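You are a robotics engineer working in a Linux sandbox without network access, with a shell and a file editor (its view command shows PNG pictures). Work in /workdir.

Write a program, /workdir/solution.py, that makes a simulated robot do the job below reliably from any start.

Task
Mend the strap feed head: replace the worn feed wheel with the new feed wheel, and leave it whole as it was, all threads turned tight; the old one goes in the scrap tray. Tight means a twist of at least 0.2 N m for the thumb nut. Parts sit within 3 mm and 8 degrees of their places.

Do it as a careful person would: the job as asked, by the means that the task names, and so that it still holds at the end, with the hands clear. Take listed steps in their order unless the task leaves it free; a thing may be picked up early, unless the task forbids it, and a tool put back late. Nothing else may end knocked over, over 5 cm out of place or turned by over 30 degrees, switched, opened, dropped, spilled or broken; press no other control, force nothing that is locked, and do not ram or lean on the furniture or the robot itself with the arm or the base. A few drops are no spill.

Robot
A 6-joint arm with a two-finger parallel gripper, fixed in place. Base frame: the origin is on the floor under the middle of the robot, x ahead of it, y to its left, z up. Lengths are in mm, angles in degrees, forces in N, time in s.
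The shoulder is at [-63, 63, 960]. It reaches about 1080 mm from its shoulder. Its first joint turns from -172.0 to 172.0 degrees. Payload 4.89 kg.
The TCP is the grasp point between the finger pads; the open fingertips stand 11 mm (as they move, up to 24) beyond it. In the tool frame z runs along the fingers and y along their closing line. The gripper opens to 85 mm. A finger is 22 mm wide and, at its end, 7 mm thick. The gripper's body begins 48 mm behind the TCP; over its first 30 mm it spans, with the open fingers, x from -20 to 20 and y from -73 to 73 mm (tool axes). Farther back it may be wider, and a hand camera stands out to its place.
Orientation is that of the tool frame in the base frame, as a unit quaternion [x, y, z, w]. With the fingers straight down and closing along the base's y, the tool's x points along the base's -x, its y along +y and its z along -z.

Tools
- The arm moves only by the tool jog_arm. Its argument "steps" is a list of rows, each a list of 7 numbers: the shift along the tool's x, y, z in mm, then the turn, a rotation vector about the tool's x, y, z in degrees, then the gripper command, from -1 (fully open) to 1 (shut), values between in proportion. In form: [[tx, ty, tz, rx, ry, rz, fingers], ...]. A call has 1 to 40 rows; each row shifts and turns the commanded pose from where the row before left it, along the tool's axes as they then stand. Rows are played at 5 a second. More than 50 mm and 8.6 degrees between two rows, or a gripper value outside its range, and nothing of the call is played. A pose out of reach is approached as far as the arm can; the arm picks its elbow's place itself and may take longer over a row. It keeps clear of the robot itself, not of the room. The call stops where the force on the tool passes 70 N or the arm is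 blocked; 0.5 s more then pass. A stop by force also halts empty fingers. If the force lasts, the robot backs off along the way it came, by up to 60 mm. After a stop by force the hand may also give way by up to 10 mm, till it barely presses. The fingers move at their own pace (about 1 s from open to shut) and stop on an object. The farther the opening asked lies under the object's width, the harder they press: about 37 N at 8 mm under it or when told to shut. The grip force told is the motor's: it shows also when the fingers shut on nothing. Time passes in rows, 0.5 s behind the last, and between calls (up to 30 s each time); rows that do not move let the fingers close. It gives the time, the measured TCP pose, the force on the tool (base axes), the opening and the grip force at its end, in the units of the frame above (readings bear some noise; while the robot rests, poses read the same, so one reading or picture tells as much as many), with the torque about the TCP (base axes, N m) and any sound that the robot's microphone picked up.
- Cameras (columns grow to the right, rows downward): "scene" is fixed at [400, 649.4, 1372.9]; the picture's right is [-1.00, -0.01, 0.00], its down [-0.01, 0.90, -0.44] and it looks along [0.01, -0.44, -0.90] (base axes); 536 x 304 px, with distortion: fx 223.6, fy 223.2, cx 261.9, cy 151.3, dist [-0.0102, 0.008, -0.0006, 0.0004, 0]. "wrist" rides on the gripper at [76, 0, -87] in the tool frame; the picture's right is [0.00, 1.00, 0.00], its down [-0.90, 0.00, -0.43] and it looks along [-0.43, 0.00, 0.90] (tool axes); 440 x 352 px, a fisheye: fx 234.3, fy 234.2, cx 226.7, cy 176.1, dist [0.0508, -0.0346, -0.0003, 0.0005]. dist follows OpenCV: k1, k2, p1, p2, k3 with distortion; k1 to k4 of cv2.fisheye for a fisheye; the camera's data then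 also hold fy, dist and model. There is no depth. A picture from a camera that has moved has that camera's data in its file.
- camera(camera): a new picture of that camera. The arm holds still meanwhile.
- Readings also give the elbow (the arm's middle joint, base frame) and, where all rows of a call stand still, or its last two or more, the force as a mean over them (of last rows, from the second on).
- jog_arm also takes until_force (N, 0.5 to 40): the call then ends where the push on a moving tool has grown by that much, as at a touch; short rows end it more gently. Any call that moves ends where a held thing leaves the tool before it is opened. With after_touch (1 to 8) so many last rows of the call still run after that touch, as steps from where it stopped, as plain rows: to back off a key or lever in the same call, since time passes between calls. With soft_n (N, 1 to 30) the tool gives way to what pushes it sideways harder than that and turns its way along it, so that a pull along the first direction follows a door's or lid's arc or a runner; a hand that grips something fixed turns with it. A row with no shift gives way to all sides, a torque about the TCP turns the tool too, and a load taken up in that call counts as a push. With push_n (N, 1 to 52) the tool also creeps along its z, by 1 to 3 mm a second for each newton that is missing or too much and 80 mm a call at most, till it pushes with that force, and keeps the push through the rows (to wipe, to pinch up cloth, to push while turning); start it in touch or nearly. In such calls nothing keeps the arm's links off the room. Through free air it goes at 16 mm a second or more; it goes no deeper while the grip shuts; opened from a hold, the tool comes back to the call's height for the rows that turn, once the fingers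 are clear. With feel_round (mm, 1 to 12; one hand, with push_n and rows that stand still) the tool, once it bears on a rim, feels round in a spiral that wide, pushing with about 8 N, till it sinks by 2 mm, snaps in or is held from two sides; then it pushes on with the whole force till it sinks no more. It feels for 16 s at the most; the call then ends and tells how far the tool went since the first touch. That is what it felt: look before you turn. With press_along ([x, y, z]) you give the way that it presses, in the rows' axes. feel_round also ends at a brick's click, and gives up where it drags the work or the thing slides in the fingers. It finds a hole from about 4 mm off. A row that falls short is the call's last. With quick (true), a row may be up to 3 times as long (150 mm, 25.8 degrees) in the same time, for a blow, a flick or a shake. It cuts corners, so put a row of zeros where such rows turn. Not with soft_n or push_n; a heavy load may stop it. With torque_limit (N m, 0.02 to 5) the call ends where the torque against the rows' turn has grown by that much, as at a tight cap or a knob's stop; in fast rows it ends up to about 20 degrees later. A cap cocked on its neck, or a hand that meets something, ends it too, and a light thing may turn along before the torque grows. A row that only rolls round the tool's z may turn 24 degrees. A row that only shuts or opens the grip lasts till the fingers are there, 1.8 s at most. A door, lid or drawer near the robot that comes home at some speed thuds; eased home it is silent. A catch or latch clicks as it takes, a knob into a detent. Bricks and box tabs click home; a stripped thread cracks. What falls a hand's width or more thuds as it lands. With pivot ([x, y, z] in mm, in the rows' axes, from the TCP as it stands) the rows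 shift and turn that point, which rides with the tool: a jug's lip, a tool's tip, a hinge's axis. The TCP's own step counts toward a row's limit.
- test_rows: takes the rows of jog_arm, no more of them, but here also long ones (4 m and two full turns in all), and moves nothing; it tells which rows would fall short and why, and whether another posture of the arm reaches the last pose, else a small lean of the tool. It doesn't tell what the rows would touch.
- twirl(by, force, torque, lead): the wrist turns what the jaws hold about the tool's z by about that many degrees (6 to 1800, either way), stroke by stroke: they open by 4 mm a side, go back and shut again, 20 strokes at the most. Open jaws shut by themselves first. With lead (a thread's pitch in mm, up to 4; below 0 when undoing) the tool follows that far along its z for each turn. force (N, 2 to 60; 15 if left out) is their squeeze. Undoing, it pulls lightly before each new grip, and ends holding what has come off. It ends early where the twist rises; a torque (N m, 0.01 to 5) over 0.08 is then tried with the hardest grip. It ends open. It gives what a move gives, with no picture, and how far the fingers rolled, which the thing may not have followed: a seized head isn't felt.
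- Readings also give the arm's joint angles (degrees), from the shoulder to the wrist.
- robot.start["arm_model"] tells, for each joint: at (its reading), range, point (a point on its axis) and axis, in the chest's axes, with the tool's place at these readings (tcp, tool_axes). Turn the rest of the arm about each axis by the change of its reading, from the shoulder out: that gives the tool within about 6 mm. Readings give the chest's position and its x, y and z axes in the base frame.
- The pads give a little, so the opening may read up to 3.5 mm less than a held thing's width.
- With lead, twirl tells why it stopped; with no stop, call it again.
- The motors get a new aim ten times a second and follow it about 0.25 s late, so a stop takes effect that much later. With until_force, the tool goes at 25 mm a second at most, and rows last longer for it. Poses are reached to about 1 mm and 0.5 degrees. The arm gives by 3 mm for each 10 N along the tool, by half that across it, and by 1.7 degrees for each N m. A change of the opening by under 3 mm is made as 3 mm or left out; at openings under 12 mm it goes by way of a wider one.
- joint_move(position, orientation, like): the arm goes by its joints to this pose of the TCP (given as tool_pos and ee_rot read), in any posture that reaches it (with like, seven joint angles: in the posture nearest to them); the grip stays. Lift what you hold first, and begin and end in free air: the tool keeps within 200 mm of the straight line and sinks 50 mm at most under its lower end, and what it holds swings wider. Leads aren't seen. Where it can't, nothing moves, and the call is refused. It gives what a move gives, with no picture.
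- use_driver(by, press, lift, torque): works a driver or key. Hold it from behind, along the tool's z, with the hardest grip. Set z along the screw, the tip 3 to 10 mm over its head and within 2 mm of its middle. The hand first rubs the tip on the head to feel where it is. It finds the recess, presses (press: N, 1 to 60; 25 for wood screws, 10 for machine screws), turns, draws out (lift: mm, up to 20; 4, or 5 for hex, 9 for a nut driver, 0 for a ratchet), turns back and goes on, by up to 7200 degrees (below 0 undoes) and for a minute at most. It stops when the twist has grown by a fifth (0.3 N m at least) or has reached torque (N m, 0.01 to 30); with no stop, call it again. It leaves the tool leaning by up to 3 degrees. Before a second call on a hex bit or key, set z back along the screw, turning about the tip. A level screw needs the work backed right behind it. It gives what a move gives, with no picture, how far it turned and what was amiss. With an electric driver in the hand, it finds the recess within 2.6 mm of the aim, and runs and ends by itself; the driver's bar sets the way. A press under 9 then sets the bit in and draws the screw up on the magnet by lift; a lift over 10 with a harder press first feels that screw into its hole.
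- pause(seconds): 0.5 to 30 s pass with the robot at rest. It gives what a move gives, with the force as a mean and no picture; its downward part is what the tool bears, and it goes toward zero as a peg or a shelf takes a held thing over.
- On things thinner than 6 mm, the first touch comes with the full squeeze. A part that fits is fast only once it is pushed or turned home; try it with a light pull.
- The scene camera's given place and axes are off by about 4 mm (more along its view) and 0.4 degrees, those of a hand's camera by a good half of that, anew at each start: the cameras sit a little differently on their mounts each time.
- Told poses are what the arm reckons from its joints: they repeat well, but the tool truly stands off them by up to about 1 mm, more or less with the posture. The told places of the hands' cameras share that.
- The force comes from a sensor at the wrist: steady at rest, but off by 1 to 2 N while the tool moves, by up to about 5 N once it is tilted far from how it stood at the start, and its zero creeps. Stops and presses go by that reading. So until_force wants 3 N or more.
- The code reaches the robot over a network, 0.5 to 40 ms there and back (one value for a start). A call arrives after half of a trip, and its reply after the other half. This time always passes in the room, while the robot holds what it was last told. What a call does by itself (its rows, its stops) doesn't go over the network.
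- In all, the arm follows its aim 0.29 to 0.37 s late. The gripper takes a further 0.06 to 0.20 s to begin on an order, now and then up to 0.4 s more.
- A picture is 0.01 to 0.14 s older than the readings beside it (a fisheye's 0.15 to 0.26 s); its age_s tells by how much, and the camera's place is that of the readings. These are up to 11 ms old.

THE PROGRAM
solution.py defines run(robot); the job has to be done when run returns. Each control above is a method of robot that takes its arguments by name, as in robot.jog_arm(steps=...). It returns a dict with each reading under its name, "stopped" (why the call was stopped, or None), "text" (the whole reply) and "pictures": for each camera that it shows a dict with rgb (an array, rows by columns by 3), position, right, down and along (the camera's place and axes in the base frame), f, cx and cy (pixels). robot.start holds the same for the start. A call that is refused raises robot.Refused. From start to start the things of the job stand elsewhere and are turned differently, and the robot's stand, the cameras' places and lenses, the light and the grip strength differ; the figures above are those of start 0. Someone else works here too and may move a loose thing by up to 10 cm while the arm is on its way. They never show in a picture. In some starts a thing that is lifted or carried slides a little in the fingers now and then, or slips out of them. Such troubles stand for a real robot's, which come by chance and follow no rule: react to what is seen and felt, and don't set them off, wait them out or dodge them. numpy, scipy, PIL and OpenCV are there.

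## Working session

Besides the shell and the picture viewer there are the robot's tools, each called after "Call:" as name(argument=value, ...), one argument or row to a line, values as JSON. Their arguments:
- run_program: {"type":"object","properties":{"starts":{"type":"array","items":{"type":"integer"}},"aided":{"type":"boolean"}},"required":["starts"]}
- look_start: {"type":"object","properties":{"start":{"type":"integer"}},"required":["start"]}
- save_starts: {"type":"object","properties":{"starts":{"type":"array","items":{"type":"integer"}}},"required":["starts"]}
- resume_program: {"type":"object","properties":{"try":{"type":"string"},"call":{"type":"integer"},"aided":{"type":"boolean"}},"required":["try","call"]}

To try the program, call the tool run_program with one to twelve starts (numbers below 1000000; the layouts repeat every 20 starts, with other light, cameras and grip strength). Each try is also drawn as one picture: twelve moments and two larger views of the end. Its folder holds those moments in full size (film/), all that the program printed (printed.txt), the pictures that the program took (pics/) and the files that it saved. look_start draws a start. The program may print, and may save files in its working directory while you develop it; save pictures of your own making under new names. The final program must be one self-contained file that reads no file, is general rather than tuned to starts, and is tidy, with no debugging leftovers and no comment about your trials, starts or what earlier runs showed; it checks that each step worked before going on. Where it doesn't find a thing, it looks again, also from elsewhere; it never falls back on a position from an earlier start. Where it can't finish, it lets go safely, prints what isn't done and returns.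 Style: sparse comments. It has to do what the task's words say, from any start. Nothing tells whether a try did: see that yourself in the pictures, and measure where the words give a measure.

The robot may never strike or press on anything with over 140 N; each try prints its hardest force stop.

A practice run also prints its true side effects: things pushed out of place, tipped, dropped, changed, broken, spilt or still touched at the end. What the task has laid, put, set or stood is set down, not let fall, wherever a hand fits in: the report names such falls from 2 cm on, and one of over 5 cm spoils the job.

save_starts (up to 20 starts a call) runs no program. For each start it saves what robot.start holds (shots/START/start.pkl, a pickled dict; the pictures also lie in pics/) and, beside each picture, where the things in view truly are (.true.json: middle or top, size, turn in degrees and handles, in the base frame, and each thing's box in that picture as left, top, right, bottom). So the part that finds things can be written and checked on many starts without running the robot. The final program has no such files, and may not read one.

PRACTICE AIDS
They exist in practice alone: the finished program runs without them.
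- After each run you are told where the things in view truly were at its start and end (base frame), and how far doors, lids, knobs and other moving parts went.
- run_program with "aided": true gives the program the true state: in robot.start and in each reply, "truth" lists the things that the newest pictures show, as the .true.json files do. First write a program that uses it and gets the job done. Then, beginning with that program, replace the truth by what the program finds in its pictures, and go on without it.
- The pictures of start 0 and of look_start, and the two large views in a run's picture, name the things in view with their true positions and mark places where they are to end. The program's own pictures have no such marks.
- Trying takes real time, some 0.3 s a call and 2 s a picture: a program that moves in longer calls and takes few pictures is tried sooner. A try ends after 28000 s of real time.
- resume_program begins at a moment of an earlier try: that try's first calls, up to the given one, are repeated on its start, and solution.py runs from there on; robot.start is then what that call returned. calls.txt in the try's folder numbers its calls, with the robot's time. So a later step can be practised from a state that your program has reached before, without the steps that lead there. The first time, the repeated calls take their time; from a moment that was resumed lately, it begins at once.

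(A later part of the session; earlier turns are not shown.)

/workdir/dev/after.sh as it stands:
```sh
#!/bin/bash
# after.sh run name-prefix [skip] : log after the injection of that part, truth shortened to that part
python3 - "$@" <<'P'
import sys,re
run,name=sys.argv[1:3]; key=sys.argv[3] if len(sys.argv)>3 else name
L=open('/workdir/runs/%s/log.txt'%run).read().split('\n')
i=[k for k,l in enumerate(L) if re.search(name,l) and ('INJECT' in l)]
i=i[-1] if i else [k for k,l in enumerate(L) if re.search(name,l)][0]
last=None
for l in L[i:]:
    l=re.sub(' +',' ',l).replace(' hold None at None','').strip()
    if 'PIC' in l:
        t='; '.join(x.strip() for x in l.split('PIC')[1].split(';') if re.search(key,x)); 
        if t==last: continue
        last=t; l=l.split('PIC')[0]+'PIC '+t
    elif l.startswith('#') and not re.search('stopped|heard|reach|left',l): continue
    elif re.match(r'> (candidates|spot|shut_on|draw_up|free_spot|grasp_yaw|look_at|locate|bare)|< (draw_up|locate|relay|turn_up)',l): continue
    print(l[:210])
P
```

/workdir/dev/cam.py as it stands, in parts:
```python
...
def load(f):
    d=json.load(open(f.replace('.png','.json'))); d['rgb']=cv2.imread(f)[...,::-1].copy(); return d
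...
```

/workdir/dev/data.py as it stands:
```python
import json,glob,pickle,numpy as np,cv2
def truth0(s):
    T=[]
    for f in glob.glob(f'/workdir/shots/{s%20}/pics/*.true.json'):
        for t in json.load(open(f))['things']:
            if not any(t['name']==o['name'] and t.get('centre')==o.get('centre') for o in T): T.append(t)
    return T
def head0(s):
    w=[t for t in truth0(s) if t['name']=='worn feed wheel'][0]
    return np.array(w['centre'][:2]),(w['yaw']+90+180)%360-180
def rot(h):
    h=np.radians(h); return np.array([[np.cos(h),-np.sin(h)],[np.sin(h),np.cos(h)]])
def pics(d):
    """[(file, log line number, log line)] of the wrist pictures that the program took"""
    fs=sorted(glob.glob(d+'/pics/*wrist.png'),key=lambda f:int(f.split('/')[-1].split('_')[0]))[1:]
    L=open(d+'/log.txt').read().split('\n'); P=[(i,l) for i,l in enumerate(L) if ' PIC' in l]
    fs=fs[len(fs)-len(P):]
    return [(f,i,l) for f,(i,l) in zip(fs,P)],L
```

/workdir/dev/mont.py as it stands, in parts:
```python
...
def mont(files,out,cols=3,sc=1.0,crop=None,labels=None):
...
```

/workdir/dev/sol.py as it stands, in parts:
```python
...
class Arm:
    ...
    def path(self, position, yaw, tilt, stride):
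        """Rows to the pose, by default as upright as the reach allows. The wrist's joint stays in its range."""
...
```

```bash
cd /workdir; python3 dev/t8.py runs/023_start46; cp dev/a.png dev/b.png; ls runs/023_start43/pics | tail -n 24 | tr '\n' ' '; cat dev/mont.py
```

```text
142 shaft cap [666.0, -182.0, 753.0] t 90 | [ 665.62 -182.12  740.    140.62] 90 [0.13 0.29 0.15] [0.75 0.94 0.76] 
163 shaft cap [681.0, -171.0, 748.0] t 180 | [ 681.47 -171.37  740.      0.  ] 180 [0.26 0.15 0.44] [0.94 0.64 0.96] 
184 shaft cap [685.0, -167.0, 753.0] t 87 | [ 685.47 -167.24  740.     60.  ] 90 [0.11 0.3  0.11] [0.75 0.91 0.77] 
205 shaft cap [682.0, -166.0, 748.0] t 180 | [ 681.42 -166.67  740.      0.  ] 180 [0.26 0.15 0.44] [0.94 0.63 0.96] 
226 shaft cap [686.0, -168.0, 753.0] t 90 | [ 686.04 -168.67  740.     60.94] 90 [0.11 0.32 0.12] [0.75 0.93 0.77] 
247 shaft cap [687.0, -170.0, 748.0] t 180 | [ 686.75 -170.74  740.      0.  ] 180 [0.26 0.13 0.43] [0.94 0.64 0.95] 
268 shaft cap [682.0, -164.0, 753.0] t 90 | [ 682.25 -163.87  740.     60.  ] 90 [0.12 0.32 0.13] [0.74 0.94 0.76] 
289 shaft cap [681.0, -164.0, 748.0] t 180 | [ 680.34 -164.84  740.      0.  ] 180 [0.26 0.14 0.43] [0.92 0.63 0.93] 
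310 shaft cap [684.0, -160.0, 753.0] t 90 | [ 683.72 -160.46  740.     60.94] 90 [0.12 0.32 0.12] [0.74 0.93 0.77] 
249_wrist.json 249_wrist.png 254_wrist.json 254_wrist.png 256_wrist.json 256_wrist.png 258_wrist.json 258_wrist.png 261_wrist.json 261_wrist.png 263_wrist.json 263_wrist.png 266_wrist.json 266_wrist.png 269_wrist.json 269_wrist.png 271_wrist.json 271_wrist.png 275_wrist.json 275_wrist.png 277_wrist.json 277_wrist.png 279_wrist.json 279_wrist.png import sys,cv2,numpy as np
def mont(files,out,cols=3,sc=1.0,crop=None,labels=None):
    ims=[]
    for k,f in enumerate(files):
        im=cv2.imread(f) if isinstance(f,str) else f
        if crop: im=im[crop[1]:crop[3],crop[0]:crop[2]]
        im=cv2.resize(im,None,fx=sc,fy=sc,interpolation=cv2.INTER_CUBIC)
        lab=labels[k] if labels else (f.split('/')[-1][:3] if isinstance(f,str) else str(k))
        cv2.putText(im,lab,(5,18),0,0.55,(0,255,255),2); ims.append(im)
    h=max(i.shape[0] for i in ims);w=max(i.shape[1] for i in ims)
    M=np.zeros(((len(ims)+cols-1)//cols*h,cols*w,3),np.uint8)
    for k,im in enumerate(ims): M[k//cols*h:k//cols*h+im.shape[0],k%cols*w:k%cols*w+im.shape[1]]=im
    cv2.imwrite(out,M)
if __name__=='__main__':
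    mont(sys.argv[4:],sys.argv[1],int(sys.argv[2]),float(sys.argv[3]))
```

View /workdir/dev/b.png

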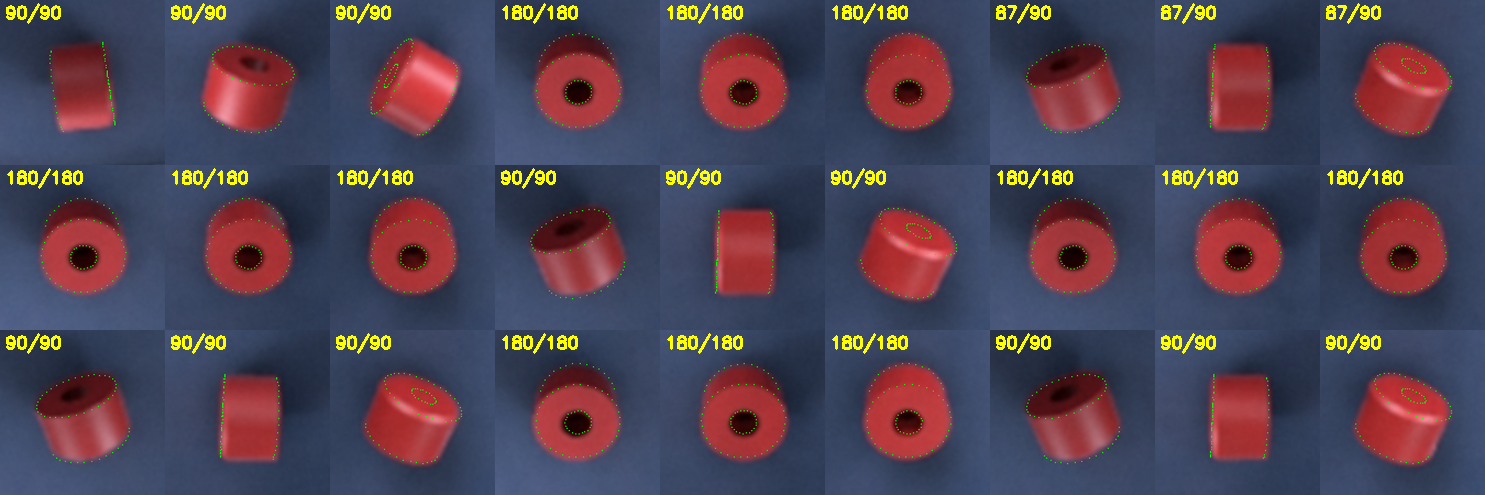

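View /workdir/runs/023_start43/film.png

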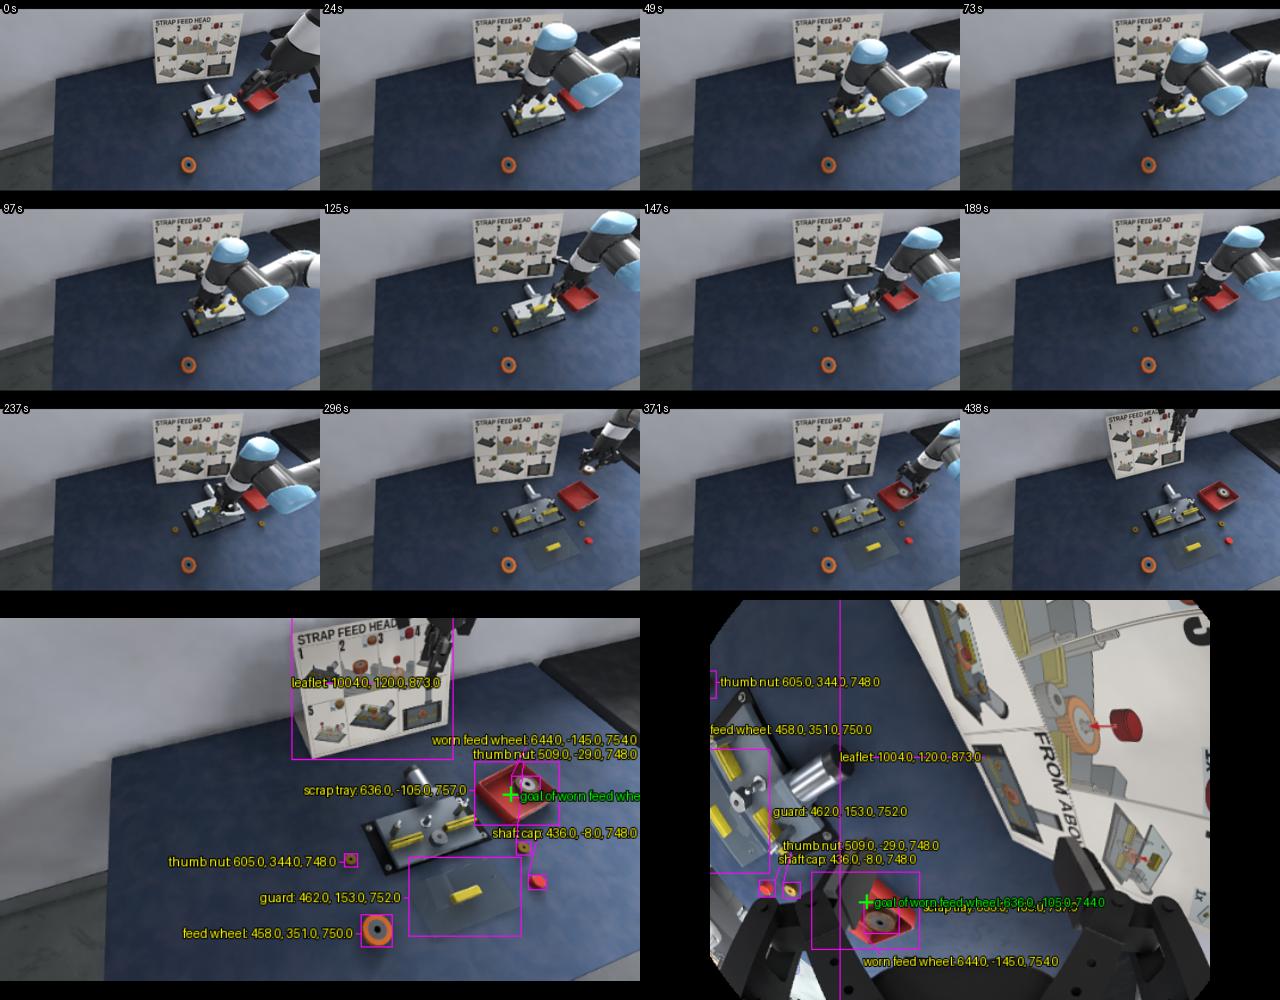

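```bash
cd /workdir; python3 - <<'E'
import glob,sys
sys.path.insert(0,'dev'); from mont import mont
fs=[]
for r,k in (('023_start43',(-16,-12)),('023_start55',(-19,-14)),('023_start56',(-4,-2)),('023_start44',(-4,-1))):
    p=sorted(glob.glob('runs/%s/pics/*wrist.png'%r)); fs+= [p[i] for i in k]
print(fs); mont(fs,'dev/a.png',4,0.85)
E
dev/after.sh 023_start44 guard | head -30
```

```text
['runs/023_start43/pics/238_wrist.png', 'runs/023_start43/pics/249_wrist.png', 'runs/023_start55/pics/210_wrist.png', 'runs/023_start55/pics/225_wrist.png', 'runs/023_start56/pics/194_wrist.png', 'runs/023_start56/pics/200_wrist.png', 'runs/023_start44/pics/170_wrist.png', 'runs/023_start44/pics/180_wrist.png']
INJECT guard 0.82 [-137.94 1.98]
> pick_up <guard [492. 151.1 740. -87.79] t0 upset>
#122 PIC guard [496.0, 149.0, 777.0] y-178.0 t15
< candidates ([504. 149.1 740. 96. ] 0.96) ([612. 239.1 740. 168. ] 0.80) ([520. 149.1 740. 96. ] 0.78) ([488. 149.1 740. 84. ] 0.76)
> examine <guard [492. 151.1 740. -87.79] t0 upset> [504. 149.1 740. 96. ]
fit_kind 3 ([498.88 149.35 764.94 274.12] 0 0.14)
< examine False
> examine <guard [492. 151.1 740. -87.79] t0 upset> [612. 239.1 740. 168. ]
fit_kind 3 ([600.52 226.3 755. -6. ] 0 0.17)
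< examine True
< grasp_yaw 84.00
> grip_upright <guard [600.52 226.3 755. -6. ] t0> 84.00
< candidates ([602.52 232.3 755. 0. ] 0.86) ([600.52 216.3 755. 0. ] 0.78) ([602.52 248.3 755. 0. ] 0.59) ([600.52 200.3 755. 0. ] 0.58)
fit_kind 1 ([603.29 226.76 755. 4.5 ] 0 0.19)
fit_kind 1 ([603.26 225.74 755. 0.83] 0 0.18)
fit_kind 1 ([610.01 246.43 755. 8.5 ] 0 0.13)
fit_kind 1 ([593.03 193.19 755. -0.21] 0 0.13)
< spot [603.29 226.76 755. 4.5 ]
< grip_upright False
< grasp_yaw 84.00
< candidates ([600.52 224.3 755. 0. ] 0.89) ([600.52 208.3 755. 0. ] 0.76) ([600.52 240.3 755. 0. ] 0.74)
fit_kind 1 ([602.16 226.59 755. 3.5 ] 0 0.27)
fit_kind 1 ([608.98 207. 755. -0.25] 0 0.20)
fit_kind 1 ([601.85 233.85 755. 3.44] 0 0.24)
< spot [602.16 226.59 755. 3.5 ]
< grasp_yaw 93.50
> grip_upright <guard [602.16 226.59 755. 3.5 ] t0> 93.50
< candidates ([602.16 224.59 755. 0. ] 0.87) ([600.16 208.59 755. 0. ] 0.74) ([602.16 240.59 755. 0. ] 0.72) ([600.16 192.59 755. 0. ] 0.49)
fit_kind 1 ([600.17 226.28 755. -0.25] 0 0.21)
fit_kind 1 ([601.38 207.38 755. -5.42] 0 0.18)
```

View /workdir/dev/a.png

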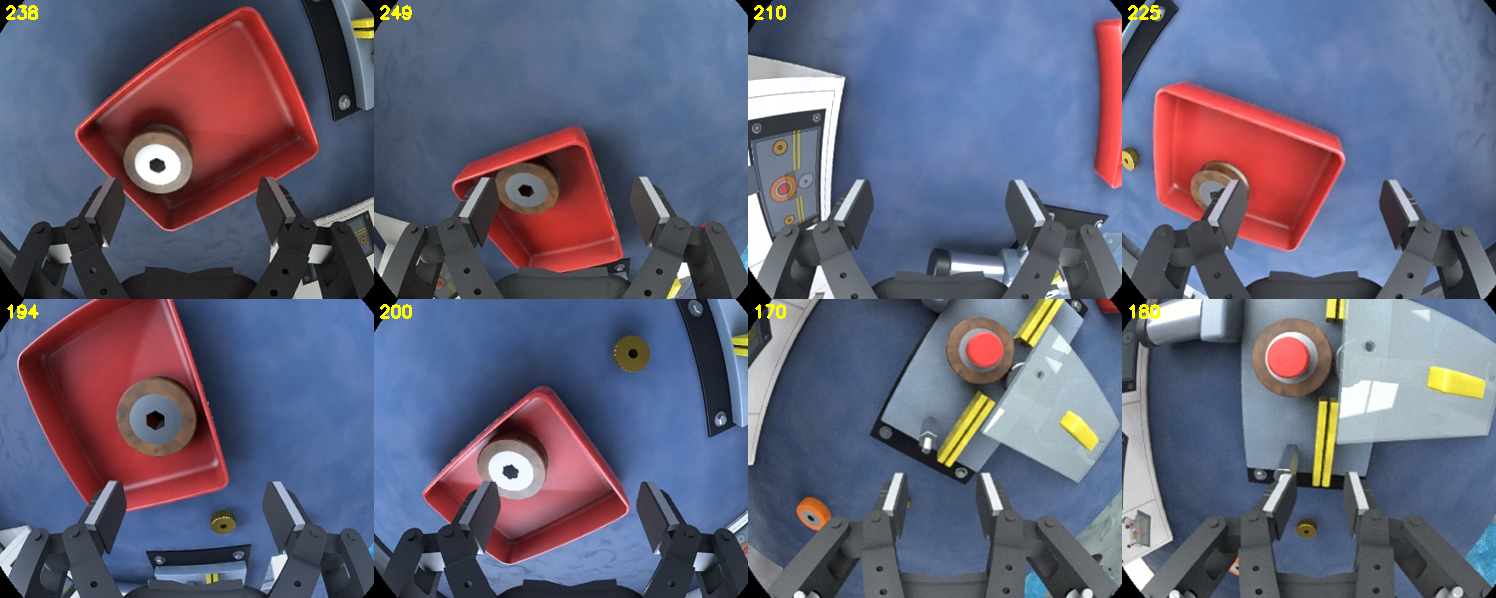

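```bash
cd /workdir; cat dev/data.py; cat > dev/t10.py <<'E'
import sys,glob,os,re,json; sys.path.insert(0,'/workdir/dev')
from data import *
from sol import *
from mont import mont
np.set_printoptions(suppress=True,linewidth=200,precision=2)
def pics(d): return sorted(glob.glob(d+'/pics/*wrist.png'))
def pic(f):
    j=json.load(open(f[:-3]+'json')); j['rgb']=cv2.imread(f)[...,::-1].copy(); return j
ims=[]
for d in sorted(glob.glob('runs/01[3-9]*')+glob.glob('runs/02*')):
    if not os.path.exists(d+'/log.txt'): continue
    L=open(d+'/log.txt').read().split('\n'); n=0; k=None
    for l in L:
        if ' PIC' in l: n+=1
        if '> scrap' in l and k is None: k=n
    if k is None: continue
    P=pics(d); off=len(P)-n
    ims.append(cv2.imread(P[k+off])[150:300,130:330])
mont(ims,'dev/a.png',9,0.8); print(len(ims))
E
python3 dev/t10.py
```

```text
import json,glob,pickle,numpy as np,cv2
def truth0(s):
    T=[]
    for f in glob.glob(f'/workdir/shots/{s%20}/pics/*.true.json'):
        for t in json.load(open(f))['things']:
            if not any(t['name']==o['name'] and t.get('centre')==o.get('centre') for o in T): T.append(t)
    return T
def head0(s):
    w=[t for t in truth0(s) if t['name']=='worn feed wheel'][0]
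    return np.array(w['centre'][:2]),(w['yaw']+90+180)%360-180
def rot(h):
    h=np.radians(h); return np.array([[np.cos(h),-np.sin(h)],[np.sin(h),np.cos(h)]])
def pics(d):
    """[(file, log line number, log line)] of the wrist pictures that the program took"""
    fs=sorted(glob.glob(d+'/pics/*wrist.png'),key=lambda f:int(f.split('/')[-1].split('_')[0]))[1:]
    L=open(d+'/log.txt').read().split('\n'); P=[(i,l) for i,l in enumerate(L) if ' PIC' in l]
    fs=fs[len(fs)-len(P):]
    return [(f,i,l) for f,(i,l) in zip(fs,P)],L
29
```

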